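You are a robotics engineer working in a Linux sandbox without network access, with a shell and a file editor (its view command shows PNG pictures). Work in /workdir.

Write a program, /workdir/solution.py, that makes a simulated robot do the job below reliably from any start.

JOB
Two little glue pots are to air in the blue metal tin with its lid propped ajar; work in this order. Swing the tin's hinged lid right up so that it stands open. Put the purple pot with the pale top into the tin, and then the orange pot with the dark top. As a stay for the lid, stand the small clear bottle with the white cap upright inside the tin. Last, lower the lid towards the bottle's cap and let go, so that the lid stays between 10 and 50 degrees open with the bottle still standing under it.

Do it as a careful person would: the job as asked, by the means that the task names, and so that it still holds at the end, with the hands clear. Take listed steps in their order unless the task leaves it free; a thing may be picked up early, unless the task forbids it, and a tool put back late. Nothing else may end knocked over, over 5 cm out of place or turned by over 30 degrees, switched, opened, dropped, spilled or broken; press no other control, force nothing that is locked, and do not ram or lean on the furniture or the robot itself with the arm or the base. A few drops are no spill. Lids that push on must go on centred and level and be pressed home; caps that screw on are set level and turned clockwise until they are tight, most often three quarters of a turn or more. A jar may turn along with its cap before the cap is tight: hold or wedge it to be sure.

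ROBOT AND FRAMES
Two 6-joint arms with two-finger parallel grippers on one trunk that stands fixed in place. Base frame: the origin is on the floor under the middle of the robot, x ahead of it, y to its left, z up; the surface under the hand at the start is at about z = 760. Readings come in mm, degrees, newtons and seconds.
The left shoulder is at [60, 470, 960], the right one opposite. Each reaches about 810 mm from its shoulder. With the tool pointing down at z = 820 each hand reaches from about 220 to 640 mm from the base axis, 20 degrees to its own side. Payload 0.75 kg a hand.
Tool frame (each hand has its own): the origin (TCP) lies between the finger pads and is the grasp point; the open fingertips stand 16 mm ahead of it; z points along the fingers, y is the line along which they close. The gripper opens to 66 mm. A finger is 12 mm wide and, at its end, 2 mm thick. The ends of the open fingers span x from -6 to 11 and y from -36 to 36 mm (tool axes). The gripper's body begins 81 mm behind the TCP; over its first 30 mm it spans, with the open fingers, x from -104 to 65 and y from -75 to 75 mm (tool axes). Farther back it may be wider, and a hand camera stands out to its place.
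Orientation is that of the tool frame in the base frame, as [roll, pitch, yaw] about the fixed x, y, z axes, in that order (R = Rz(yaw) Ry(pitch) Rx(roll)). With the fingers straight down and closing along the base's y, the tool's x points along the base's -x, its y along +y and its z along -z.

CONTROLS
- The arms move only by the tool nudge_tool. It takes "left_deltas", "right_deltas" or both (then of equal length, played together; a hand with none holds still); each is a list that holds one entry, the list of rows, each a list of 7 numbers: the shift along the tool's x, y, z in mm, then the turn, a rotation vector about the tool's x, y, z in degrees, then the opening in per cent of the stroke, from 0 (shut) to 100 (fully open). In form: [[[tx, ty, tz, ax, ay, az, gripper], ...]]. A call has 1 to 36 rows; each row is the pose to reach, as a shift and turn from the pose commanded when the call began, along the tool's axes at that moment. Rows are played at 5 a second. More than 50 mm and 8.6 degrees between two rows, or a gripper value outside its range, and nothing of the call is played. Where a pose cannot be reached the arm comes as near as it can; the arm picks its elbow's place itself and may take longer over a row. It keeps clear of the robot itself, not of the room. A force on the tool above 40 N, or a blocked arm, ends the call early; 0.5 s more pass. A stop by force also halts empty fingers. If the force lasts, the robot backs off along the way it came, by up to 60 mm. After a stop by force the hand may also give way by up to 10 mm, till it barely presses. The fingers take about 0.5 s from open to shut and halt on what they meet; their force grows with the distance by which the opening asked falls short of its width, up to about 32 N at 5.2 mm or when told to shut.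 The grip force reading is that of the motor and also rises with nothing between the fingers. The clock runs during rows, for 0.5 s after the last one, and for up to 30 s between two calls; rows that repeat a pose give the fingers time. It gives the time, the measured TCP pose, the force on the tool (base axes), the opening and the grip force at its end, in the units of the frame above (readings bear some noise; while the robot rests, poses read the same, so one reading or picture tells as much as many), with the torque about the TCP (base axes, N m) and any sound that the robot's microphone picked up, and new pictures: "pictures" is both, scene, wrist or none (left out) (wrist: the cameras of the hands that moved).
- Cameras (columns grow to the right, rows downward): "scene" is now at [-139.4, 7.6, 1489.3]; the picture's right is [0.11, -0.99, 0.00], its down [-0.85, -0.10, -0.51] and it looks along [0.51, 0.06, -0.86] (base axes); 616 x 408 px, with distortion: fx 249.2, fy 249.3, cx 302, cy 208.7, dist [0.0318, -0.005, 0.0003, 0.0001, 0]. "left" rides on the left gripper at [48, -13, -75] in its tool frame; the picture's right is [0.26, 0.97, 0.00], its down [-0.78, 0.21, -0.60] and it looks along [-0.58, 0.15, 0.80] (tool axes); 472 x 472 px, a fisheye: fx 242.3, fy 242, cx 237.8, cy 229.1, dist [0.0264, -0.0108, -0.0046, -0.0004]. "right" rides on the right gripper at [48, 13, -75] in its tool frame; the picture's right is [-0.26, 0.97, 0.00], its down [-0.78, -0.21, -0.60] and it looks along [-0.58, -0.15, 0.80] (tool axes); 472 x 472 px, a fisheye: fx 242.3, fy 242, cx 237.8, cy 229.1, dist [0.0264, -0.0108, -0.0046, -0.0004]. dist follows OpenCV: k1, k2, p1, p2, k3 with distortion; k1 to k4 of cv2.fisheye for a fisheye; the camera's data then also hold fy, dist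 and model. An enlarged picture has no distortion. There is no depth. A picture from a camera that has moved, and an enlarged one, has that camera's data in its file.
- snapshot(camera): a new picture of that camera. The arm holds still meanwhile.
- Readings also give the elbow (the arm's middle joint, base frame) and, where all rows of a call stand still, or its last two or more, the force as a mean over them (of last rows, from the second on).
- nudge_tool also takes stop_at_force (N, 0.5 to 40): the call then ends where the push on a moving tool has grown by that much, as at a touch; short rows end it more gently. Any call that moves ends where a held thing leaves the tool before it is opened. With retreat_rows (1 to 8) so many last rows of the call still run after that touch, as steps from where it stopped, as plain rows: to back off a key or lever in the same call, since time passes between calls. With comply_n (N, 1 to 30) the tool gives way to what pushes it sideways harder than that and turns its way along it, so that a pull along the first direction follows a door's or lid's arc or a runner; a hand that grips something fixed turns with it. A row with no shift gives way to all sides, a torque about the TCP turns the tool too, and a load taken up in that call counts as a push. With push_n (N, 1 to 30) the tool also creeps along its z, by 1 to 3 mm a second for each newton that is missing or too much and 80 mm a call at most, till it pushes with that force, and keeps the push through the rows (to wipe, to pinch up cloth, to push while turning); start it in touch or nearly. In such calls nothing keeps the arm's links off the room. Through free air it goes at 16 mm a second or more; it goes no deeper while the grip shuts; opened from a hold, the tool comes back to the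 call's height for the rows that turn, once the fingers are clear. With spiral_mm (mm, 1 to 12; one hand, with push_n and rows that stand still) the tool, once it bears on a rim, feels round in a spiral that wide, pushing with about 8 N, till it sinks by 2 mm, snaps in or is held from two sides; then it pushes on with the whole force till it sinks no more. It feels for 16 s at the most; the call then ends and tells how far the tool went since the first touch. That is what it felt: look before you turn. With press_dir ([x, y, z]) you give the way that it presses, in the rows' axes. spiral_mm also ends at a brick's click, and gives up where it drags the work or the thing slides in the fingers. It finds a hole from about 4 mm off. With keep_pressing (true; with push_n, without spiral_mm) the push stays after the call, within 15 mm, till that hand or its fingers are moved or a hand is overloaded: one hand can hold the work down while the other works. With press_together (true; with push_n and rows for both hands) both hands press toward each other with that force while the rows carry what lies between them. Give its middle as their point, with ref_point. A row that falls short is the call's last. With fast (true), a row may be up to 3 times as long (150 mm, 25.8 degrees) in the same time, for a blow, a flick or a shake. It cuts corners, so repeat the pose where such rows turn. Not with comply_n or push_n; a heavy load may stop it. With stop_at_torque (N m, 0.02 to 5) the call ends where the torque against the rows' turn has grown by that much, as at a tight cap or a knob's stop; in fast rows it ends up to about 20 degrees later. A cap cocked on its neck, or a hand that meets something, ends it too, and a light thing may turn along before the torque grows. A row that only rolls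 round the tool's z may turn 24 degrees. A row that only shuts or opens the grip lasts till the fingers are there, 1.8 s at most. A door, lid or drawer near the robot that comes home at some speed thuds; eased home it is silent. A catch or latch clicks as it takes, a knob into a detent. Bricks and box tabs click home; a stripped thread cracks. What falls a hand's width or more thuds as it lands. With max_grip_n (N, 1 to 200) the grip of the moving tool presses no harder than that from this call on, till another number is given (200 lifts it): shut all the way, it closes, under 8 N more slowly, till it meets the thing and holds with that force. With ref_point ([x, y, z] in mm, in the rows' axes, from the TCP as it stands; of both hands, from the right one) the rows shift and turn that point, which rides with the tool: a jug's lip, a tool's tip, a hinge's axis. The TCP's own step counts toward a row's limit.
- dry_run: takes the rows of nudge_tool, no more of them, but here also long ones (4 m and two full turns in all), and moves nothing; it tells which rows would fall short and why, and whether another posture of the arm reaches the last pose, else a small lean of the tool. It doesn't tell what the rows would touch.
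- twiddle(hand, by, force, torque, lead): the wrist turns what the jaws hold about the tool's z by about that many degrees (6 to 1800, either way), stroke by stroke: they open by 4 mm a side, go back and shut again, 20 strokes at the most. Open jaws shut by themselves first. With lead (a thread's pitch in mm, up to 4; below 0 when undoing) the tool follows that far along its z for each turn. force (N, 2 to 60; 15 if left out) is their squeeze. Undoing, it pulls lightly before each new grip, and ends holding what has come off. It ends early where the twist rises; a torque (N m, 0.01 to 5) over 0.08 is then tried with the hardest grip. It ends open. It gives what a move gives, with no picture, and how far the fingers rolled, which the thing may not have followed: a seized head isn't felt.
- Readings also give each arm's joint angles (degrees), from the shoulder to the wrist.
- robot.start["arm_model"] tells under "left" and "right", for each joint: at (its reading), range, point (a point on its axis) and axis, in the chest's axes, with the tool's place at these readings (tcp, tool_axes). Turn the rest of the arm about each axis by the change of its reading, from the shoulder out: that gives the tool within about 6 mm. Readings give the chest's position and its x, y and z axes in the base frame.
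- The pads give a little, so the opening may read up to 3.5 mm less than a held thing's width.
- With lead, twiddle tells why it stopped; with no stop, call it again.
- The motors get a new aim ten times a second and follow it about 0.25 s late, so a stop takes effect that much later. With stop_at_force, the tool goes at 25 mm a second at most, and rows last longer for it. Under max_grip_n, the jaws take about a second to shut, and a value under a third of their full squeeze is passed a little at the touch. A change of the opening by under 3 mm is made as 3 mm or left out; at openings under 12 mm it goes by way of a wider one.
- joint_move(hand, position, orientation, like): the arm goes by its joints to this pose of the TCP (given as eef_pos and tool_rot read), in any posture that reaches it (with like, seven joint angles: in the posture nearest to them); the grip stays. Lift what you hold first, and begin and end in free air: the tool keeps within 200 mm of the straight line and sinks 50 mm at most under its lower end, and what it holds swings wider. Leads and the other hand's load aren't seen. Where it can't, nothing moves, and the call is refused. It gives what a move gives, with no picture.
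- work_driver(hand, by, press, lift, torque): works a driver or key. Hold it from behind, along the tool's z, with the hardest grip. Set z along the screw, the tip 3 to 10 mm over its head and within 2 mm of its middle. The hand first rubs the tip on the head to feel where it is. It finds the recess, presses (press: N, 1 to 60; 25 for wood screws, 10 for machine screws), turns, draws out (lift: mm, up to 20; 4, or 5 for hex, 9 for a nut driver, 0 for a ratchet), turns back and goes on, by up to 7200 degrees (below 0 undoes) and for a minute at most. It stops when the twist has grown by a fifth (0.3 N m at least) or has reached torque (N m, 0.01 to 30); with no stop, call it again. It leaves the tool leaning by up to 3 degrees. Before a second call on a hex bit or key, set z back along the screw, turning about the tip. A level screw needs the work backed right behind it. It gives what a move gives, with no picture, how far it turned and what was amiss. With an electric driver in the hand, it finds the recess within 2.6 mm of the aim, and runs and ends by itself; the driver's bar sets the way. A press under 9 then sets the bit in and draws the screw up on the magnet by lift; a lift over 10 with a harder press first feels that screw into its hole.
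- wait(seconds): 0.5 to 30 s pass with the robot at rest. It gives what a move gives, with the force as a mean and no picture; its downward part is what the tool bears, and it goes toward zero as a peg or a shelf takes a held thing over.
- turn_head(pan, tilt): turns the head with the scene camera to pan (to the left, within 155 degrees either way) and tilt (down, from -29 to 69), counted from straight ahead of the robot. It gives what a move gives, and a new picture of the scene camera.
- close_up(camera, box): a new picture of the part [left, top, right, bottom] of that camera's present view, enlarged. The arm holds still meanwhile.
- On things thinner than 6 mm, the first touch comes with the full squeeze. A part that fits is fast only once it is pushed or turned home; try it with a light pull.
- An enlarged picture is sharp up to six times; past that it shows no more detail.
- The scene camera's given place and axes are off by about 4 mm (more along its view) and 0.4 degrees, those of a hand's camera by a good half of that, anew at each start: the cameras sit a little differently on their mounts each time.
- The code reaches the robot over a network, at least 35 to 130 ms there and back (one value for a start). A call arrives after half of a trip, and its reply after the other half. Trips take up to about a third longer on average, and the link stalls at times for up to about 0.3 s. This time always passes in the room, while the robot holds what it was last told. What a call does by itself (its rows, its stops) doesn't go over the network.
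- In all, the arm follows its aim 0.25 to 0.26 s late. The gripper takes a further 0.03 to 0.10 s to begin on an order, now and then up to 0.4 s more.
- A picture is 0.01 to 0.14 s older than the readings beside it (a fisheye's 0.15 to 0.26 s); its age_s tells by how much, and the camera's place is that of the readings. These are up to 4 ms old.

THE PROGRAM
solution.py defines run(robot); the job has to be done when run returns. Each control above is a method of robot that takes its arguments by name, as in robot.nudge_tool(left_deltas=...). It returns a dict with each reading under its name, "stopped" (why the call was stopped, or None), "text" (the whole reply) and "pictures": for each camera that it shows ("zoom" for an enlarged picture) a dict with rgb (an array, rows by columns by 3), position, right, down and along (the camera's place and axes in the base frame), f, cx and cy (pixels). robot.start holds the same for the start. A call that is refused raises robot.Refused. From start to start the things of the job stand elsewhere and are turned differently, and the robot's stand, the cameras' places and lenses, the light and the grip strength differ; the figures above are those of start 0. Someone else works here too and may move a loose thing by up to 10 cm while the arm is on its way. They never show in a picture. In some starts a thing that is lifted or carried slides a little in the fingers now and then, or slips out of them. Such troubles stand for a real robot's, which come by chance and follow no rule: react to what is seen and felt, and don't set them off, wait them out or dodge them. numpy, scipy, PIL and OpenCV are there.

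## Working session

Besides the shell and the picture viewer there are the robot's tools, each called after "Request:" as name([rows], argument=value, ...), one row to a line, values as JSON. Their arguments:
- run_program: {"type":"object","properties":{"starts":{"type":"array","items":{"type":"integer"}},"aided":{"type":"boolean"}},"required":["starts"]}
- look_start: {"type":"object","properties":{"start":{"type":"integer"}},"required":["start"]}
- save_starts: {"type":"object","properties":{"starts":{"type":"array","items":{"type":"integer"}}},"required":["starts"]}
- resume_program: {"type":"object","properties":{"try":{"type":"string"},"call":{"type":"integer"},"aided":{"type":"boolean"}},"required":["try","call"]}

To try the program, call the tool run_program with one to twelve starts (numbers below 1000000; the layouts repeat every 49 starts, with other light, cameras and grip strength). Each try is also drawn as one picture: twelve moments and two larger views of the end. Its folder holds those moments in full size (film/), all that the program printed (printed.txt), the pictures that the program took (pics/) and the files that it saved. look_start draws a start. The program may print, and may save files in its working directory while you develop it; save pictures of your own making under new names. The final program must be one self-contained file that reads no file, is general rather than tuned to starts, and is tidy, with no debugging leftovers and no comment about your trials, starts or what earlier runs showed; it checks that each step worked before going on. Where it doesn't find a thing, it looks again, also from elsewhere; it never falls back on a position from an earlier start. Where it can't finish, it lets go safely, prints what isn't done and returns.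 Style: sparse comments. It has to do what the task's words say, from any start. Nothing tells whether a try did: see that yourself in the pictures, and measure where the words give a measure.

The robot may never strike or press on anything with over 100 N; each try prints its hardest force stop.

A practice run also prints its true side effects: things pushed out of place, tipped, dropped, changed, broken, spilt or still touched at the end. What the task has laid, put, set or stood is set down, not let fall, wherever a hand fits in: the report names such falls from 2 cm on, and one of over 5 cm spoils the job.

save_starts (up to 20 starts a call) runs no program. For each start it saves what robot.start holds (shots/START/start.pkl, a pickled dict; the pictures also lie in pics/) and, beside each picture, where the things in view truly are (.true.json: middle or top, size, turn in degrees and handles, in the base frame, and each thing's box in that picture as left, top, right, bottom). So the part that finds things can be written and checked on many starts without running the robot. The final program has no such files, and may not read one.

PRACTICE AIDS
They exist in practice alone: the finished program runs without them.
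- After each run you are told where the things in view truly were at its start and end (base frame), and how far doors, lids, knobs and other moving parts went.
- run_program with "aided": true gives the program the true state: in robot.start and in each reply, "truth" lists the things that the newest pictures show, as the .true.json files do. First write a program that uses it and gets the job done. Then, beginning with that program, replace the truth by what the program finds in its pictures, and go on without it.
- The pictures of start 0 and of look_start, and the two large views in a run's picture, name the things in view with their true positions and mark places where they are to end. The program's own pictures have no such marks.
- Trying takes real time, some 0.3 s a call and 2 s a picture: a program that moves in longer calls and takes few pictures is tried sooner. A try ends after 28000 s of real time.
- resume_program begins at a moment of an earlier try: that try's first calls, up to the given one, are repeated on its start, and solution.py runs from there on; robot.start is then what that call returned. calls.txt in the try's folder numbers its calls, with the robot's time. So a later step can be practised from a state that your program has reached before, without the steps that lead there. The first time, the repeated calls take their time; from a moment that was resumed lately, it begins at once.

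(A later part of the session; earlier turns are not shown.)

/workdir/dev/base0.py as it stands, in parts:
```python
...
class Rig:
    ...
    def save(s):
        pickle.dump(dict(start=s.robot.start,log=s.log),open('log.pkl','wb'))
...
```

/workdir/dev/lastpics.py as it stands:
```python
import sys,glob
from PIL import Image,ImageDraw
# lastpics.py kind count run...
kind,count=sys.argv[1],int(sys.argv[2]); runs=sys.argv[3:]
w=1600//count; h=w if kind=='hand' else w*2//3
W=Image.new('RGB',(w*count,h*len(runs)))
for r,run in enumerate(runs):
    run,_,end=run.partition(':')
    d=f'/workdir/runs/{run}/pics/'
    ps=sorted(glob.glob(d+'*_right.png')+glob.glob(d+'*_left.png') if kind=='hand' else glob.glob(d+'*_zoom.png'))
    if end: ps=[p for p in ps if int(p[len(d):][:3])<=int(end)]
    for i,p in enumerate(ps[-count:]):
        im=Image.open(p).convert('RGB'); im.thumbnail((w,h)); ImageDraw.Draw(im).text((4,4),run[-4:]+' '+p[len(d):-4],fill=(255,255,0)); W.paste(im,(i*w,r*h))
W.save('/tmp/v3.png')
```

Request:
run_program(starts=[1036,1037,1038,1039,1040,1041,1042,1043,1044,1045,1046,1047])

```text
start 1036: the program ran to its end; ended at 366 s after 171 calls; force stops 0; side effects: none; picture: runs/044_start1036/film.png
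truly, at the start (base frame, mm): cash tin lid middle [429.0, -28.0, 832.0], turned to -0.0 degrees (shut 0.0, open 105.0); uv glue pot middle [421.0, -211.0, 769.0], turned -61.0 degrees; cash tin middle [429.0, -27.0, 795.0], turned -12.0 degrees; frame glue pot middle [479.0, -333.0, 769.0], turned -94.0 degrees; alcohol bottle middle [382.0, 131.0, 808.0], turned -9.0 degrees; lid middle [382.0, 131.0, 852.0], turned -9.0 degrees
truly, at the end (base frame, mm): cash tin lid middle [429.0, -24.0, 866.0], turned to 23.0 degrees (shut 0.0, open 105.0); uv glue pot middle [427.0, -29.0, 773.0], turned -76.0 degrees; cash tin middle [427.0, -30.0, 795.0], turned -12.0 degrees; frame glue pot middle [489.0, -61.0, 773.0], turned -88.0 degrees; alcohol bottle middle [360.0, -17.0, 812.0], turned 4.0 degrees; nylon spudger middle [330.0, 650.0, 762.0], turned 90.0 degrees; opening pick middle [402.0, 650.0, 760.0], turned 90.0 degrees; uv curing lamp plug middle [565.0, 520.0, 802.0], turned 90.0 degrees; opening pick middle [402.0, 710.0, 760.0], turned 90.0 degrees; wireless charging pad plug middle [565.0, 370.0, 802.0], turned 90.0 degrees; steel screw dish middle [550.0, -400.0, 767.0], turned 90.0 degrees; ultrasonic bath plug middle [565.0, 710.0, 802.0], turned 90.0 degrees
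truly, parts that move: cash tin lid turns from 0 (shut) to 105 (open) degrees: -0 at the start, -0 to 105 on the way, 23 at the end; parts box lid turns from 0 (shut) to 150 (open) degrees: -0 at the start, -0 to -0 on the way, -0 at the end; purple tweezers leg turns from 0 (shut) to 1 (open) degrees: -0 at the start, -0 to -0 on the way, -0 at the end; curing lamp lid turns from 0 (shut) to 105 (open) degrees: -0 at the start, -0 to -0 on the way, -0 at the end; black swivel cap turns from 0 (shut) to 360 (open) degrees: -2.8 at the start, -2.8 to -2.8 on the way, -2.8 at the end; blower bulb slides from 0 (shut) to 14 (open) mm: -0 at the start, -0 to -0 on the way, -0 at the end
Done: the lid rests on the bottle, 23 degrees open.

start 1037: the program ran to its end; ended at 356 s after 167 calls; force stops 0; side effects: none; picture: runs/044_start1037/film.png
truly, at the start (base frame, mm): cash tin lid middle [429.0, -72.0, 832.0], turned to -0.0 degrees (shut 0.0, open 105.0); uv glue pot middle [412.0, -400.0, 769.0], turned 52.0 degrees; cash tin middle [428.0, -73.0, 795.0], turned 136.0 degrees; frame glue pot middle [415.0, -280.0, 769.0], turned -76.0 degrees; alcohol bottle middle [403.0, 125.0, 808.0], turned 67.0 degrees; lid middle [403.0, 125.0, 852.0], turned 67.0 degrees; steel screw dish middle [550.0, -400.0, 767.0], turned 90.0 degrees; screen heating plate plug middle [565.0, 220.0, 802.0], turned 90.0 degrees
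truly, at the end (base frame, mm): cash tin lid middle [426.0, -76.0, 862.0], turned to 19.8 degrees (shut 0.0, open 105.0); uv glue pot middle [473.0, -89.0, 773.0], turned 56.0 degrees; cash tin middle [429.0, -73.0, 795.0], turned 136.0 degrees; frame glue pot middle [425.0, -45.0, 773.0], turned -105.0 degrees; alcohol bottle middle [375.0, 1.0, 812.0], turned 83.0 degrees; nylon spudger middle [330.0, 650.0, 762.0], turned 90.0 degrees; opening pick middle [402.0, 650.0, 760.0], turned 90.0 degrees; uv curing lamp plug middle [565.0, 520.0, 802.0], turned 90.0 degrees; opening pick middle [402.0, 710.0, 760.0], turned 90.0 degrees; wireless charging pad plug middle [565.0, 370.0, 802.0], turned 90.0 degrees; steel screw dish middle [550.0, -400.0, 767.0], turned 90.0 degrees; ultrasonic bath plug middle [565.0, 710.0, 802.0], turned 90.0 degrees
truly, parts that move: cash tin lid turns from 0 (shut) to 105 (open) degrees: -0 at the start, -0 to 105 on the way, 19.8 at the end; parts box lid turns from 0 (shut) to 150 (open) degrees: -0 at the start, -0 to -0 on the way, -0 at the end; blower bulb slides from 0 (shut) to 14 (open) mm: -0 at the start, -0 to -0 on the way, -0 at the end; purple tweezers leg turns from 0 (shut) to 1 (open) degrees: -0 at the start, -0 to -0 on the way, -0 at the end; steel tweezers leg turns from 0 (shut) to 1 (open) degrees: -0 at the start, -0 to -0 on the way, -0 at the end; black swivel cap turns from 0 (shut) to 360 (open) degrees: -2.8 at the start, -2.8 to -2.8 on the way, -2.8 at the end
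Done: the lid rests on the bottle, 20 degrees open.

start 1038: the program ran to its end; ended at 367 s after 172 calls; force stops 0; side effects: none; picture: runs/044_start1038/film.png
truly, at the start (base frame, mm): cash tin lid middle [458.0, 44.0, 832.0], turned to -0.0 degrees (shut 0.0, open 105.0); uv glue pot middle [277.0, -44.0, 769.0], turned 177.0 degrees; cash tin middle [459.0, 43.0, 795.0], turned -126.0 degrees; frame glue pot middle [341.0, -160.0, 769.0], turned -81.0 degrees; alcohol bottle middle [400.0, 230.0, 808.0], turned 90.0 degrees; lid middle [400.0, 230.0, 852.0], turned 90.0 degrees; screen heating plate plug middle [565.0, 320.0, 802.0], turned 90.0 degrees
truly, at the end (base frame, mm): cash tin lid middle [458.0, 19.0, 857.0], turned to 16.2 degrees (shut 0.0, open 105.0); uv glue pot middle [402.0, -25.0, 773.0], turned -168.0 degrees; cash tin middle [456.0, 20.0, 795.0], turned -126.0 degrees; frame glue pot middle [460.0, -9.0, 773.0], turned -81.0 degrees; alcohol bottle middle [426.0, 43.0, 812.0], turned 91.0 degrees; wireless charging pad plug middle [565.0, 470.0, 802.0], turned 90.0 degrees; uv curing lamp plug middle [565.0, 620.0, 802.0], turned 90.0 degrees; nylon spudger middle [330.0, 750.0, 762.0], turned 90.0 degrees; screen heating plate plug middle [565.0, 320.0, 802.0], turned 90.0 degrees; opening pick middle [402.0, 750.0, 760.0], turned 90.0 degrees
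truly, parts that move: cash tin lid turns from 0 (shut) to 105 (open) degrees: -0 at the start, -0 to 105 on the way, 16.2 at the end; parts box lid turns from 0 (shut) to 150 (open) degrees: -0 at the start, -0 to -0 on the way, -0 at the end; blower bulb slides from 0 (shut) to 14 (open) mm: -0 at the start, -0 to -0 on the way, -0 at the end; black swivel cap turns from 0 (shut) to 360 (open) degrees: -2.8 at the start, -2.8 to -2.8 on the way, -2.8 at the end
Trying to open the lid: the tin is not where it was.
Done: the lid rests on the bottle, 16 degrees open.

start 1039: the program ran to its end; ended at 439 s after 202 calls; force stops 0; side effects: none; picture: runs/044_start1039/film.png
truly, at the start (base frame, mm): cash tin lid middle [447.0, -27.0, 832.0], turned to -0.0 degrees (shut 0.0, open 105.0); uv glue pot middle [303.0, -277.0, 769.0], turned 119.0 degrees; cash tin middle [447.0, -28.0, 795.0], turned 162.0 degrees; frame glue pot middle [346.0, -215.0, 769.0], turned 99.0 degrees; alcohol bottle middle [421.0, 131.0, 808.0], turned 101.0 degrees; lid middle [421.0, 131.0, 852.0], turned 101.0 degrees; screen heating plate plug middle [565.0, 220.0, 802.0], turned 90.0 degrees
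truly, at the end (base frame, mm): cash tin lid middle [446.0, -31.0, 858.0], turned to 16.8 degrees (shut 0.0, open 105.0); uv glue pot middle [399.0, -31.0, 773.0], turned 134.0 degrees; cash tin middle [447.0, -28.0, 795.0], turned 162.0 degrees; frame glue pot middle [457.0, -15.0, 773.0], turned 119.0 degrees; alcohol bottle middle [415.0, 17.0, 812.0], turned 96.0 degrees; nylon spudger middle [330.0, 650.0, 762.0], turned 90.0 degrees; opening pick middle [402.0, 650.0, 760.0], turned 90.0 degrees; uv curing lamp plug middle [565.0, 520.0, 802.0], turned 90.0 degrees; opening pick middle [402.0, 710.0, 760.0], turned 90.0 degrees; wireless charging pad plug middle [565.0, 370.0, 802.0], turned 90.0 degrees; steel screw dish middle [550.0, -400.0, 767.0], turned 90.0 degrees; ultrasonic bath plug middle [565.0, 710.0, 802.0], turned 90.0 degrees
truly, parts that move: cash tin lid turns from 0 (shut) to 105 (open) degrees: -0 at the start, -0 to 105 on the way, 16.8 at the end; parts box lid turns from 0 (shut) to 150 (open) degrees: -0 at the start, -0 to -0 on the way, -0 at the end; blower bulb slides from 0 (shut) to 14 (open) mm: -0 at the start, -0 to -0 on the way, -0 at the end; steel tweezers leg turns from 0 (shut) to 1 (open) degrees: -0 at the start, -0 to -0 on the way, -0 at the end; purple tweezers leg turns from 0 (shut) to 1 (open) degrees: -0 at the start, -0 to -0 on the way, -0 at the end; black swivel cap turns from 0 (shut) to 360 (open) degrees: -2.8 at the start, -2.8 to -2.8 on the way, -2.8 at the end
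Done: the lid rests on the bottle, 17 degrees open.

start 1040: the program ran to its end; ended at 335 s after 159 calls; force stops 0; side effects: none; picture: runs/044_start1040/film.png
truly, at the start (base frame, mm): cash tin lid middle [421.0, -82.0, 832.0], turned to -0.0 degrees (shut 0.0, open 105.0); uv glue pot middle [259.0, -291.0, 769.0], turned 2.0 degrees; cash tin middle [420.0, -81.0, 795.0], turned 63.0 degrees; frame glue pot middle [420.0, -355.0, 769.0], turned 48.0 degrees; alcohol bottle middle [385.0, 133.0, 808.0], turned 65.0 degrees; lid middle [385.0, 133.0, 852.0], turned 65.0 degrees; screen heating plate plug middle [565.0, 220.0, 802.0], turned 90.0 degrees
truly, at the end (base frame, mm): cash tin lid middle [416.0, -80.0, 861.0], turned to 19.4 degrees (shut 0.0, open 105.0); uv glue pot middle [417.0, -79.0, 773.0], turned -31.0 degrees; cash tin middle [420.0, -82.0, 795.0], turned 62.0 degrees; frame glue pot middle [413.0, -129.0, 773.0], turned 93.0 degrees; alcohol bottle middle [465.0, -33.0, 812.0], turned 20.0 degrees; nylon spudger middle [330.0, 650.0, 762.0], turned 90.0 degrees; opening pick middle [402.0, 650.0, 760.0], turned 90.0 degrees; uv curing lamp plug middle [565.0, 520.0, 802.0], turned 90.0 degrees; wireless charging pad plug middle [565.0, 370.0, 802.0], turned 90.0 degrees; opening pick middle [402.0, 710.0, 760.0], turned 90.0 degrees; steel screw dish middle [550.0, -400.0, 767.0], turned 90.0 degrees; ultrasonic bath plug middle [565.0, 710.0, 802.0], turned 90.0 degrees
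truly, parts that move: cash tin lid turns from 0 (shut) to 105 (open) degrees: -0 at the start, -0 to 105 on the way, 19.4 at the end; parts box lid turns from 0 (shut) to 150 (open) degrees: -0 at the start, -0 to -0 on the way, -0 at the end; blower bulb slides from 0 (shut) to 14 (open) mm: -0 at the start, -0 to -0 on the way, -0 at the end; steel tweezers leg turns from 0 (shut) to 1 (open) degrees: -0 at the start, -0 to -0 on the way, -0 at the end; black swivel cap turns from 0 (shut) to 360 (open) degrees: -2.8 at the start, -2.8 to -2.8 on the way, -2.8 at the end; purple tweezers leg turns from 0 (shut) to 1 (open) degrees: -0 at the start, -0 to -0 on the way, -0 at the end
Trying to put the purple pot into the tin: the purple pot is not where it should be.
Done: the lid rests on the bottle, 19 degrees open.

start 1041: the program ran to its end; ended at 381 s after 170 calls; force stops 0; side effects: none; picture: runs/044_start1041/film.png
truly, at the start (base frame, mm): cash tin lid middle [445.0, -30.0, 832.0], turned to -0.0 degrees (shut 0.0, open 105.0); uv glue pot middle [473.0, -306.0, 769.0], turned -139.0 degrees; cash tin middle [445.0, -31.0, 795.0], turned 173.0 degrees; frame glue pot middle [432.0, -219.0, 769.0], turned 9.0 degrees; alcohol bottle middle [394.0, 111.0, 808.0], turned -148.0 degrees; lid middle [394.0, 111.0, 852.0], turned -149.0 degrees; screen heating plate plug middle [565.0, 220.0, 802.0], turned 90.0 degrees
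truly, at the end (base frame, mm): cash tin lid middle [447.0, -31.0, 857.0], turned to 16.7 degrees (shut 0.0, open 105.0); uv glue pot middle [401.0, -40.0, 773.0], turned -148.0 degrees; cash tin middle [447.0, -28.0, 795.0], turned 173.0 degrees; frame glue pot middle [447.0, -28.0, 773.0], turned 24.0 degrees; alcohol bottle middle [407.0, 11.0, 812.0], turned -133.0 degrees; nylon spudger middle [330.0, 650.0, 762.0], turned 90.0 degrees; opening pick middle [402.0, 650.0, 760.0], turned 90.0 degrees; uv curing lamp plug middle [565.0, 520.0, 802.0], turned 90.0 degrees; opening pick middle [402.0, 710.0, 760.0], turned 90.0 degrees; wireless charging pad plug middle [565.0, 370.0, 802.0], turned 90.0 degrees; steel screw dish middle [550.0, -400.0, 767.0], turned 90.0 degrees; ultrasonic bath plug middle [565.0, 710.0, 802.0], turned 90.0 degrees
truly, parts that move: cash tin lid turns from 0 (shut) to 105 (open) degrees: -0 at the start, -0 to 105 on the way, 16.7 at the end; parts box lid turns from 0 (shut) to 150 (open) degrees: -0 at the start, -0 to -0 on the way, -0 at the end; purple tweezers leg turns from 0 (shut) to 1 (open) degrees: -0 at the start, -0 to -0 on the way, -0 at the end; steel tweezers leg turns from 0 (shut) to 1 (open) degrees: -0 at the start, -0 to -0 on the way, -0 at the end; blower bulb slides from 0 (shut) to 14 (open) mm: -0 at the start, -0 to -0 on the way, -0 at the end; black swivel cap turns from 0 (shut) to 360 (open) degrees: -2.8 at the start, -2.8 to -2.8 on the way, -2.8 at the end
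Done: the lid rests on the bottle, 16 degrees open.

start 1042: the program ran to its end; ended at 310 s after 148 calls; force stops 0; side effects: none; picture: runs/044_start1042/film.png
truly, at the start (base frame, mm): cash tin lid middle [451.0, -58.0, 832.0], turned to -0.0 degrees (shut 0.0, open 105.0); uv glue pot middle [268.0, -280.0, 769.0], turned 100.0 degrees; cash tin middle [452.0, -57.0, 795.0], turned -36.0 degrees; frame glue pot middle [368.0, -249.0, 769.0], turned 58.0 degrees; alcohol bottle middle [396.0, 117.0, 808.0], turned -71.0 degrees; lid middle [396.0, 117.0, 852.0], turned -71.0 degrees; screen heating plate plug middle [565.0, 220.0, 802.0], turned 90.0 degrees
truly, at the end (base frame, mm): cash tin lid middle [454.0, -53.0, 868.0], turned to 24.1 degrees (shut 0.0, open 105.0); uv glue pot middle [439.0, -74.0, 773.0], turned 115.0 degrees; cash tin middle [450.0, -59.0, 795.0], turned -36.0 degrees; frame glue pot middle [504.0, -98.0, 773.0], turned 43.0 degrees; alcohol bottle middle [412.0, -29.0, 812.0], turned -57.0 degrees; nylon spudger middle [330.0, 650.0, 762.0], turned 90.0 degrees; opening pick middle [402.0, 650.0, 760.0], turned 90.0 degrees; uv curing lamp plug middle [565.0, 520.0, 802.0], turned 90.0 degrees; wireless charging pad plug middle [565.0, 370.0, 802.0], turned 90.0 degrees; opening pick middle [402.0, 710.0, 760.0], turned 90.0 degrees; steel screw dish middle [550.0, -400.0, 767.0], turned 90.0 degrees; ultrasonic bath plug middle [565.0, 710.0, 802.0], turned 90.0 degrees
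truly, parts that move: cash tin lid turns from 0 (shut) to 105 (open) degrees: -0 at the start, -0 to 105 on the way, 24.1 at the end; parts box lid turns from 0 (shut) to 150 (open) degrees: -0 at the start, -0 to -0 on the way, -0 at the end; purple tweezers leg turns from 0 (shut) to 1 (open) degrees: -0 at the start, -0 to -0 on the way, -0 at the end; blower bulb slides from 0 (shut) to 14 (open) mm: -0 at the start, -0 to -0 on the way, -0 at the end; black swivel cap turns from 0 (shut) to 360 (open) degrees: -2.8 at the start, -2.8 to -2.8 on the way, -2.8 at the end; blue swivel cap turns from 0 (shut) to 360 (open) degrees: -1.7 at the start, -1.7 to -1.7 on the way, -1.7 at the end
Done: the lid rests on the bottle, 24 degrees open.

start 1043: the program ran to its end; ended at 410 s after 188 calls; force stops 0; side effects: none; picture: runs/044_start1043/film.png
truly, at the start (base frame, mm): cash tin lid middle [452.0, -94.0, 832.0], turned to -0.0 degrees (shut 0.0, open 105.0); uv glue pot middle [462.0, -234.0, 769.0], turned -143.0 degrees; cash tin middle [452.0, -95.0, 795.0], turned -171.0 degrees; frame glue pot middle [421.0, -374.0, 769.0], turned 32.0 degrees; alcohol bottle middle [399.0, 111.0, 808.0], turned 27.0 degrees; lid middle [399.0, 111.0, 852.0], turned 26.0 degrees; steel screw dish middle [550.0, -400.0, 767.0], turned 90.0 degrees; screen heating plate plug middle [565.0, 220.0, 802.0], turned 90.0 degrees
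truly, at the end (base frame, mm): cash tin lid middle [458.0, -95.0, 854.0], turned to 14.4 degrees (shut 0.0, open 105.0); uv glue pot middle [459.0, -75.0, 773.0], turned -165.0 degrees; cash tin middle [458.0, -94.0, 795.0], turned -173.0 degrees; frame glue pot middle [415.0, -98.0, 773.0], turned 45.0 degrees; alcohol bottle middle [386.0, -50.0, 812.0], turned 7.0 degrees; nylon spudger middle [330.0, 650.0, 762.0], turned 90.0 degrees; opening pick middle [402.0, 650.0, 760.0], turned 90.0 degrees; uv curing lamp plug middle [565.0, 520.0, 802.0], turned 90.0 degrees; opening pick middle [402.0, 710.0, 760.0], turned 90.0 degrees; wireless charging pad plug middle [565.0, 370.0, 802.0], turned 90.0 degrees; steel screw dish middle [550.0, -400.0, 767.0], turned 90.0 degrees; ultrasonic bath plug middle [565.0, 710.0, 802.0], turned 90.0 degrees
truly, parts that move: cash tin lid turns from 0 (shut) to 105 (open) degrees: -0 at the start, -0 to 105 on the way, 14.4 at the end; parts box lid turns from 0 (shut) to 150 (open) degrees: -0 at the start, -0 to -0 on the way, -0 at the end; blower bulb slides from 0 (shut) to 14 (open) mm: -0 at the start, -0 to -0 on the way, -0 at the end; steel tweezers leg turns from 0 (shut) to 1 (open) degrees: -0 at the start, -0 to -0 on the way, -0 at the end; purple tweezers leg turns from 0 (shut) to 1 (open) degrees: -0 at the start, -0 to -0 on the way, -0 at the end; parts box latch turns from 0 (shut) to 80 (open) degrees: -0 at the start, -0 to -0 on the way, -0 at the end
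Trying to open the lid: the right hand drifted as it closed.
Done: the lid rests on the bottle, 14 degrees open.

start 1044: the program ran to its end; ended at 397 s after 179 calls; force stops 0; side effects: none; picture: runs/044_start1044/film.png
truly, at the start (base frame, mm): cash tin lid middle [438.0, -60.0, 832.0], turned to -0.0 degrees (shut 0.0, open 105.0); uv glue pot middle [299.0, -352.0, 769.0], turned 68.0 degrees; cash tin middle [437.0, -59.0, 795.0], turned 28.0 degrees; frame glue pot middle [428.0, -299.0, 769.0], turned 116.0 degrees; alcohol bottle middle [408.0, 114.0, 808.0], turned 75.0 degrees; lid middle [408.0, 114.0, 852.0], turned 75.0 degrees
truly, at the end (base frame, mm): cash tin lid middle [423.0, -103.0, 868.0], turned to 23.9 degrees (shut 0.0, open 105.0); uv glue pot middle [433.0, -124.0, 773.0], turned 57.0 degrees; cash tin middle [426.0, -109.0, 795.0], turned 28.0 degrees; frame glue pot middle [376.0, -155.0, 773.0], turned 135.0 degrees; alcohol bottle middle [466.0, -86.0, 812.0], turned 106.0 degrees; nylon spudger middle [330.0, 650.0, 762.0], turned 90.0 degrees; opening pick middle [402.0, 650.0, 760.0], turned 90.0 degrees; uv curing lamp plug middle [565.0, 520.0, 802.0], turned 90.0 degrees; opening pick middle [402.0, 710.0, 760.0], turned 90.0 degrees; wireless charging pad plug middle [565.0, 370.0, 802.0], turned 90.0 degrees; steel screw dish middle [550.0, -400.0, 767.0], turned 90.0 degrees; ultrasonic bath plug middle [565.0, 710.0, 802.0], turned 90.0 degrees
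truly, parts that move: cash tin lid turns from 0 (shut) to 105 (open) degrees: -0 at the start, -0 to 105 on the way, 23.9 at the end; parts box lid turns from 0 (shut) to 150 (open) degrees: -0 at the start, -0 to -0 on the way, -0 at the end; purple tweezers leg turns from 0 (shut) to 1 (open) degrees: -0 at the start, -0 to -0 on the way, -0 at the end; blower bulb slides from 0 (shut) to 14 (open) mm: -0 at the start, -0 to -0 on the way, -0 at the end
Trying to open the lid: the tin is not where it was.
Done: the lid rests on the bottle, 24 degrees open.

start 1045: the program ran to its end; ended at 377 s after 167 calls; force stops 0; side effects: none; picture: runs/044_start1045/film.png
truly, at the start (base frame, mm): cash tin lid middle [446.0, -105.0, 832.0], turned to -0.0 degrees (shut 0.0, open 105.0); uv glue pot middle [334.0, -373.0, 769.0], turned -37.0 degrees; cash tin middle [445.0, -104.0, 795.0], turned 24.0 degrees; frame glue pot middle [413.0, -279.0, 769.0], turned 149.0 degrees; alcohol bottle middle [397.0, 148.0, 808.0], turned 20.0 degrees; lid middle [397.0, 148.0, 852.0], turned 20.0 degrees; screen heating plate plug middle [565.0, 220.0, 802.0], turned 90.0 degrees
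truly, at the end (base frame, mm): cash tin lid middle [442.0, -97.0, 868.0], turned to 23.9 degrees (shut 0.0, open 105.0); uv glue pot middle [432.0, -128.0, 773.0], turned -67.0 degrees; cash tin middle [445.0, -104.0, 795.0], turned 24.0 degrees; frame glue pot middle [383.0, -129.0, 773.0], turned -151.0 degrees; alcohol bottle middle [463.0, -94.0, 812.0], turned 42.0 degrees; nylon spudger middle [330.0, 650.0, 762.0], turned 90.0 degrees; opening pick middle [402.0, 650.0, 760.0], turned 90.0 degrees; uv curing lamp plug middle [565.0, 520.0, 802.0], turned 90.0 degrees; opening pick middle [402.0, 710.0, 760.0], turned 90.0 degrees; wireless charging pad plug middle [565.0, 370.0, 802.0], turned 90.0 degrees; steel screw dish middle [550.0, -400.0, 767.0], turned 90.0 degrees; ultrasonic bath plug middle [565.0, 710.0, 802.0], turned 90.0 degrees
truly, parts that move: cash tin lid turns from 0 (shut) to 105 (open) degrees: -0 at the start, -0 to 105 on the way, 23.9 at the end; parts box lid turns from 0 (shut) to 150 (open) degrees: -0 at the start, -0 to -0 on the way, -0 at the end; black swivel cap turns from 0 (shut) to 360 (open) degrees: -2.8 at the start, -2.8 to -2.8 on the way, -2.8 at the end; blower bulb slides from 0 (shut) to 14 (open) mm: -0 at the start, -0 to -0 on the way, -0 at the end; purple tweezers leg turns from 0 (shut) to 1 (open) degrees: -0 at the start, -0 to -0 on the way, -0 at the end; parts box latch turns from 0 (shut) to 80 (open) degrees: -0 at the start, -0 to -0 on the way, -0 at the end
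Done: the lid rests on the bottle, 24 degrees open.

start 1046: the program ran to its end; ended at 422 s after 190 calls; force stops 0; side effects: none; picture: runs/044_start1046/film.png
truly, at the start (base frame, mm): cash tin lid middle [428.0, -61.0, 832.0], turned to -0.0 degrees (shut 0.0, open 105.0); uv glue pot middle [436.0, -333.0, 769.0], turned 94.0 degrees; cash tin middle [427.0, -60.0, 795.0], turned 56.0 degrees; frame glue pot middle [303.0, -276.0, 769.0], turned 89.0 degrees; alcohol bottle middle [404.0, 141.0, 808.0], turned 68.0 degrees; lid middle [404.0, 141.0, 852.0], turned 68.0 degrees; screen heating plate plug middle [565.0, 220.0, 802.0], turned 90.0 degrees
truly, at the end (base frame, mm): cash tin lid middle [410.0, -76.0, 862.0], turned to 19.6 degrees (shut 0.0, open 105.0); uv glue pot middle [413.0, -75.0, 773.0], turned 64.0 degrees; cash tin middle [413.0, -78.0, 795.0], turned 52.0 degrees; frame glue pot middle [400.0, -123.0, 773.0], turned 104.0 degrees; alcohol bottle middle [467.0, -36.0, 812.0], turned 49.0 degrees; nylon spudger middle [330.0, 650.0, 762.0], turned 90.0 degrees; opening pick middle [402.0, 650.0, 760.0], turned 90.0 degrees; uv curing lamp plug middle [565.0, 520.0, 802.0], turned 90.0 degrees; opening pick middle [402.0, 710.0, 760.0], turned 90.0 degrees; wireless charging pad plug middle [565.0, 370.0, 802.0], turned 90.0 degrees; steel screw dish middle [550.0, -400.0, 767.0], turned 90.0 degrees; ultrasonic bath plug middle [565.0, 710.0, 802.0], turned 90.0 degrees
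truly, parts that move: cash tin lid turns from 0 (shut) to 105 (open) degrees: -0 at the start, -0 to 105 on the way, 19.6 at the end; parts box lid turns from 0 (shut) to 150 (open) degrees: -0 at the start, -0 to -0 on the way, -0 at the end; blower bulb slides from 0 (shut) to 14 (open) mm: -0 at the start, -0 to -0 on the way, -0 at the end; purple tweezers leg turns from 0 (shut) to 1 (open) degrees: -0 at the start, -0 to -0 on the way, -0 at the end; black swivel cap turns from 0 (shut) to 360 (open) degrees: -2.8 at the start, -2.8 to -2.8 on the way, -2.8 at the end
Done: the lid rests on the bottle, 19 degrees open.

start 1047: the program ran to its end; ended at 371 s after 167 calls; force stops 0; side effects: none; picture: runs/044_start1047/film.png
truly, at the start (base frame, mm): cash tin lid middle [471.0, -51.0, 832.0], turned to -0.0 degrees (shut 0.0, open 105.0); uv glue pot middle [351.0, -369.0, 769.0], turned -173.0 degrees; cash tin middle [471.0, -52.0, 795.0], turned -161.0 degrees; frame glue pot middle [457.0, -267.0, 769.0], turned 166.0 degrees; alcohol bottle middle [413.0, 179.0, 808.0], turned 22.0 degrees; lid middle [413.0, 179.0, 852.0], turned 22.0 degrees
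truly, at the end (base frame, mm): cash tin lid middle [456.0, -32.0, 854.0], turned to 14.4 degrees (shut 0.0, open 105.0); uv glue pot middle [415.0, -50.0, 773.0], turned -157.0 degrees; cash tin middle [455.0, -30.0, 795.0], turned -160.0 degrees; alcohol bottle middle [393.0, 3.0, 812.0], turned 8.0 degrees; nylon spudger middle [330.0, 700.0, 762.0], turned 90.0 degrees; uv curing lamp plug middle [565.0, 570.0, 802.0], turned 90.0 degrees; wireless charging pad plug middle [565.0, 420.0, 802.0], turned 90.0 degrees; opening pick middle [402.0, 700.0, 760.0], turned 90.0 degrees; opening pick middle [402.0, 760.0, 760.0], turned 90.0 degrees; steel screw dish middle [550.0, -350.0, 767.0], turned 90.0 degrees
truly, parts that move: cash tin lid turns from 0 (shut) to 105 (open) degrees: -0 at the start, -0 to 105 on the way, 14.4 at the end; parts box lid turns from 0 (shut) to 150 (open) degrees: -0 at the start, -0 to -0 on the way, -0 at the end; blower bulb slides from 0 (shut) to 14 (open) mm: -0 at the start, -0 to -0 on the way, -0 at the end; black swivel cap turns from 0 (shut) to 360 (open) degrees: -2.8 at the start, -2.8 to -2.8 on the way, -2.8 at the end; purple tweezers leg turns from 0 (shut) to 1 (open) degrees: -0 at the start, -0 to -0 on the way, -0 at the end
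Done: the lid rests on the bottle, 14 degrees open.
```

```bash
cd /workdir/dev; cmp ../solution.py final_041.py && echo same; python lastpics.py hand 7 044_start1047 044_start1043; for s in 1038 1040 1043 1044; do echo $s $(ls ../runs/044_start$s/pics | grep png | sed 's/.png//; s/_right/R/; s/_left/L/; s/_zoom/z/; s/_scene/s/' | tail -n +21| head -26 | tr '\n' ' '); done
```

```text
same
1038 052s 053z 054z 055z 056z 057z 058z 061L 065z 066z 067z 068z 069z 073L 075L 087z 088z 089z 090z 093L 095L 107z 108z 109z 110z 114R
1040 052s 053z 054z 055z 056z 060R 062R 078z 079z 080z 081z 082z 085R 087R 092z 093z 094z 095z 098R 100R 106R 114R 118z 119z 120z 122z
1043 052s 053z 054z 055z 056z 057z 060R 062R 076R 079z 080z 081z 082z 086R 088R 101z 102z 103z 104z 108R 110R 122z 123z 124z 126z 127z
1044 052s 053z 054z 055z 056z 057z 060L 062L 082L 085z 086z 087z 088z 091R 094z 095z 096z 098z 099z 102R 104R 116z 117z 118z 119z 121R
```

View /tmp/v3.png

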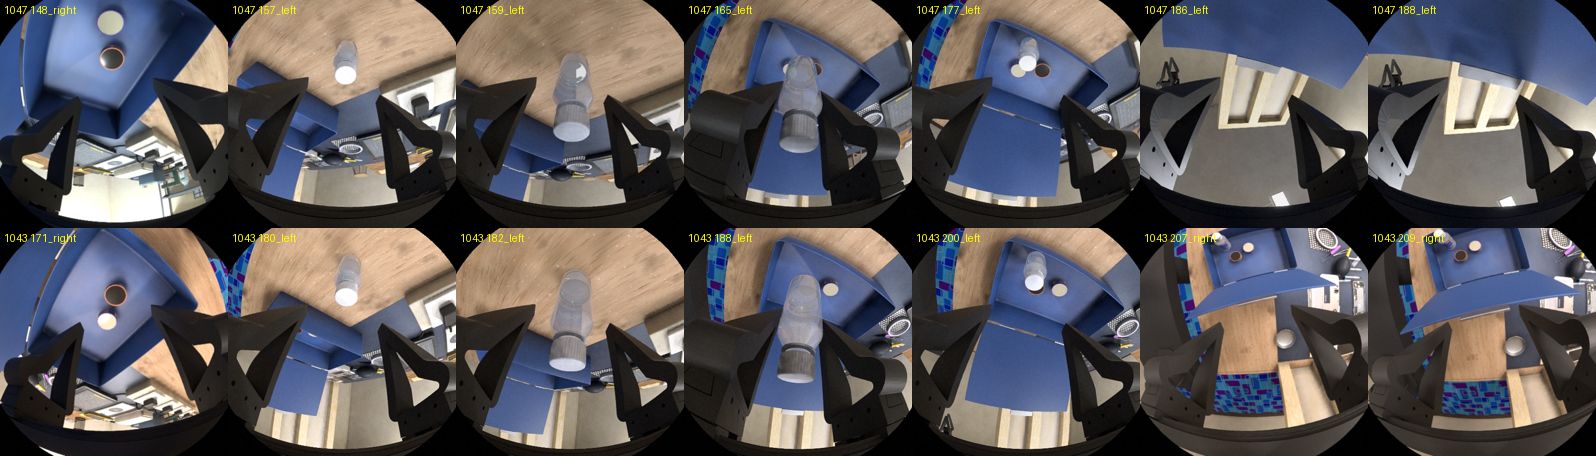

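```bash
cd /workdir/dev; python - <<'E'
from PIL import Image,ImageDraw
rows=[('1038',['053_zoom','061_left','065_zoom','066_zoom']),('1040',['080_zoom','085_right','087_right','094_zoom']),('1043',['053_zoom','062_right','076_right','079_zoom']),('1044',['085_zoom','091_right','094_zoom','095_zoom'])]
W=Image.new('RGB',(1400,4*260))
for r,(s,ps) in enumerate(rows):
    for i,p in enumerate(ps):
        im=Image.open(f'../runs/044_start{s}/pics/{p}.png').convert('RGB'); im.thumbnail((350,260)); ImageDraw.Draw(im).text((4,4),s+' '+p,fill=(255,255,0)); W.paste(im,(i*350,r*260))
W.save('/tmp/v3.png')
E
```

```text
(no output)
```

View /tmp/v3.png

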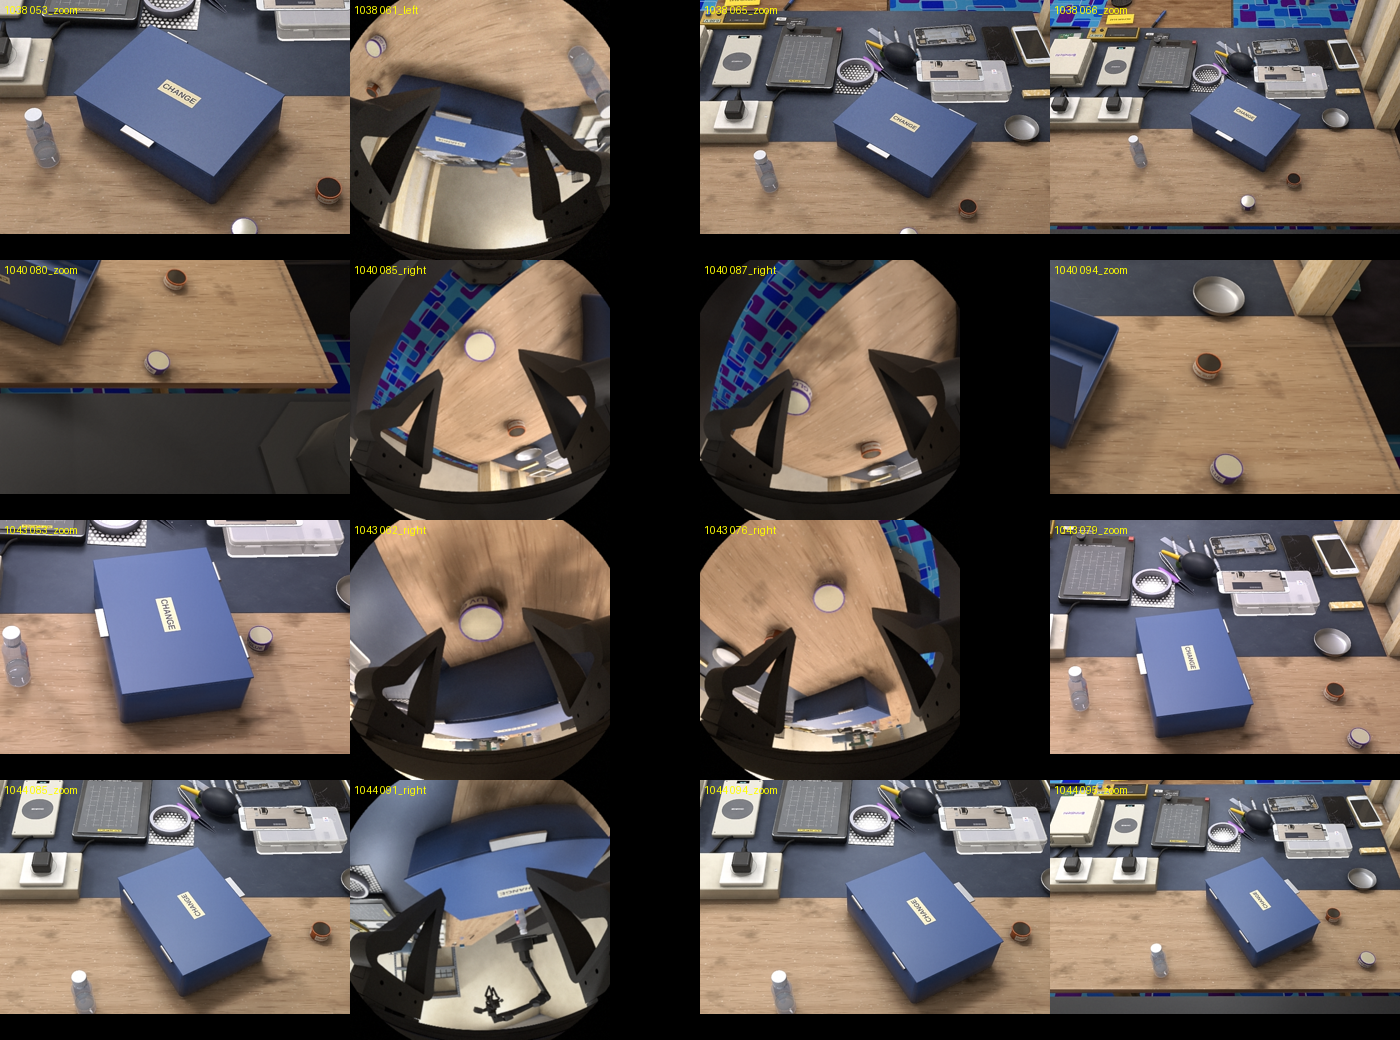

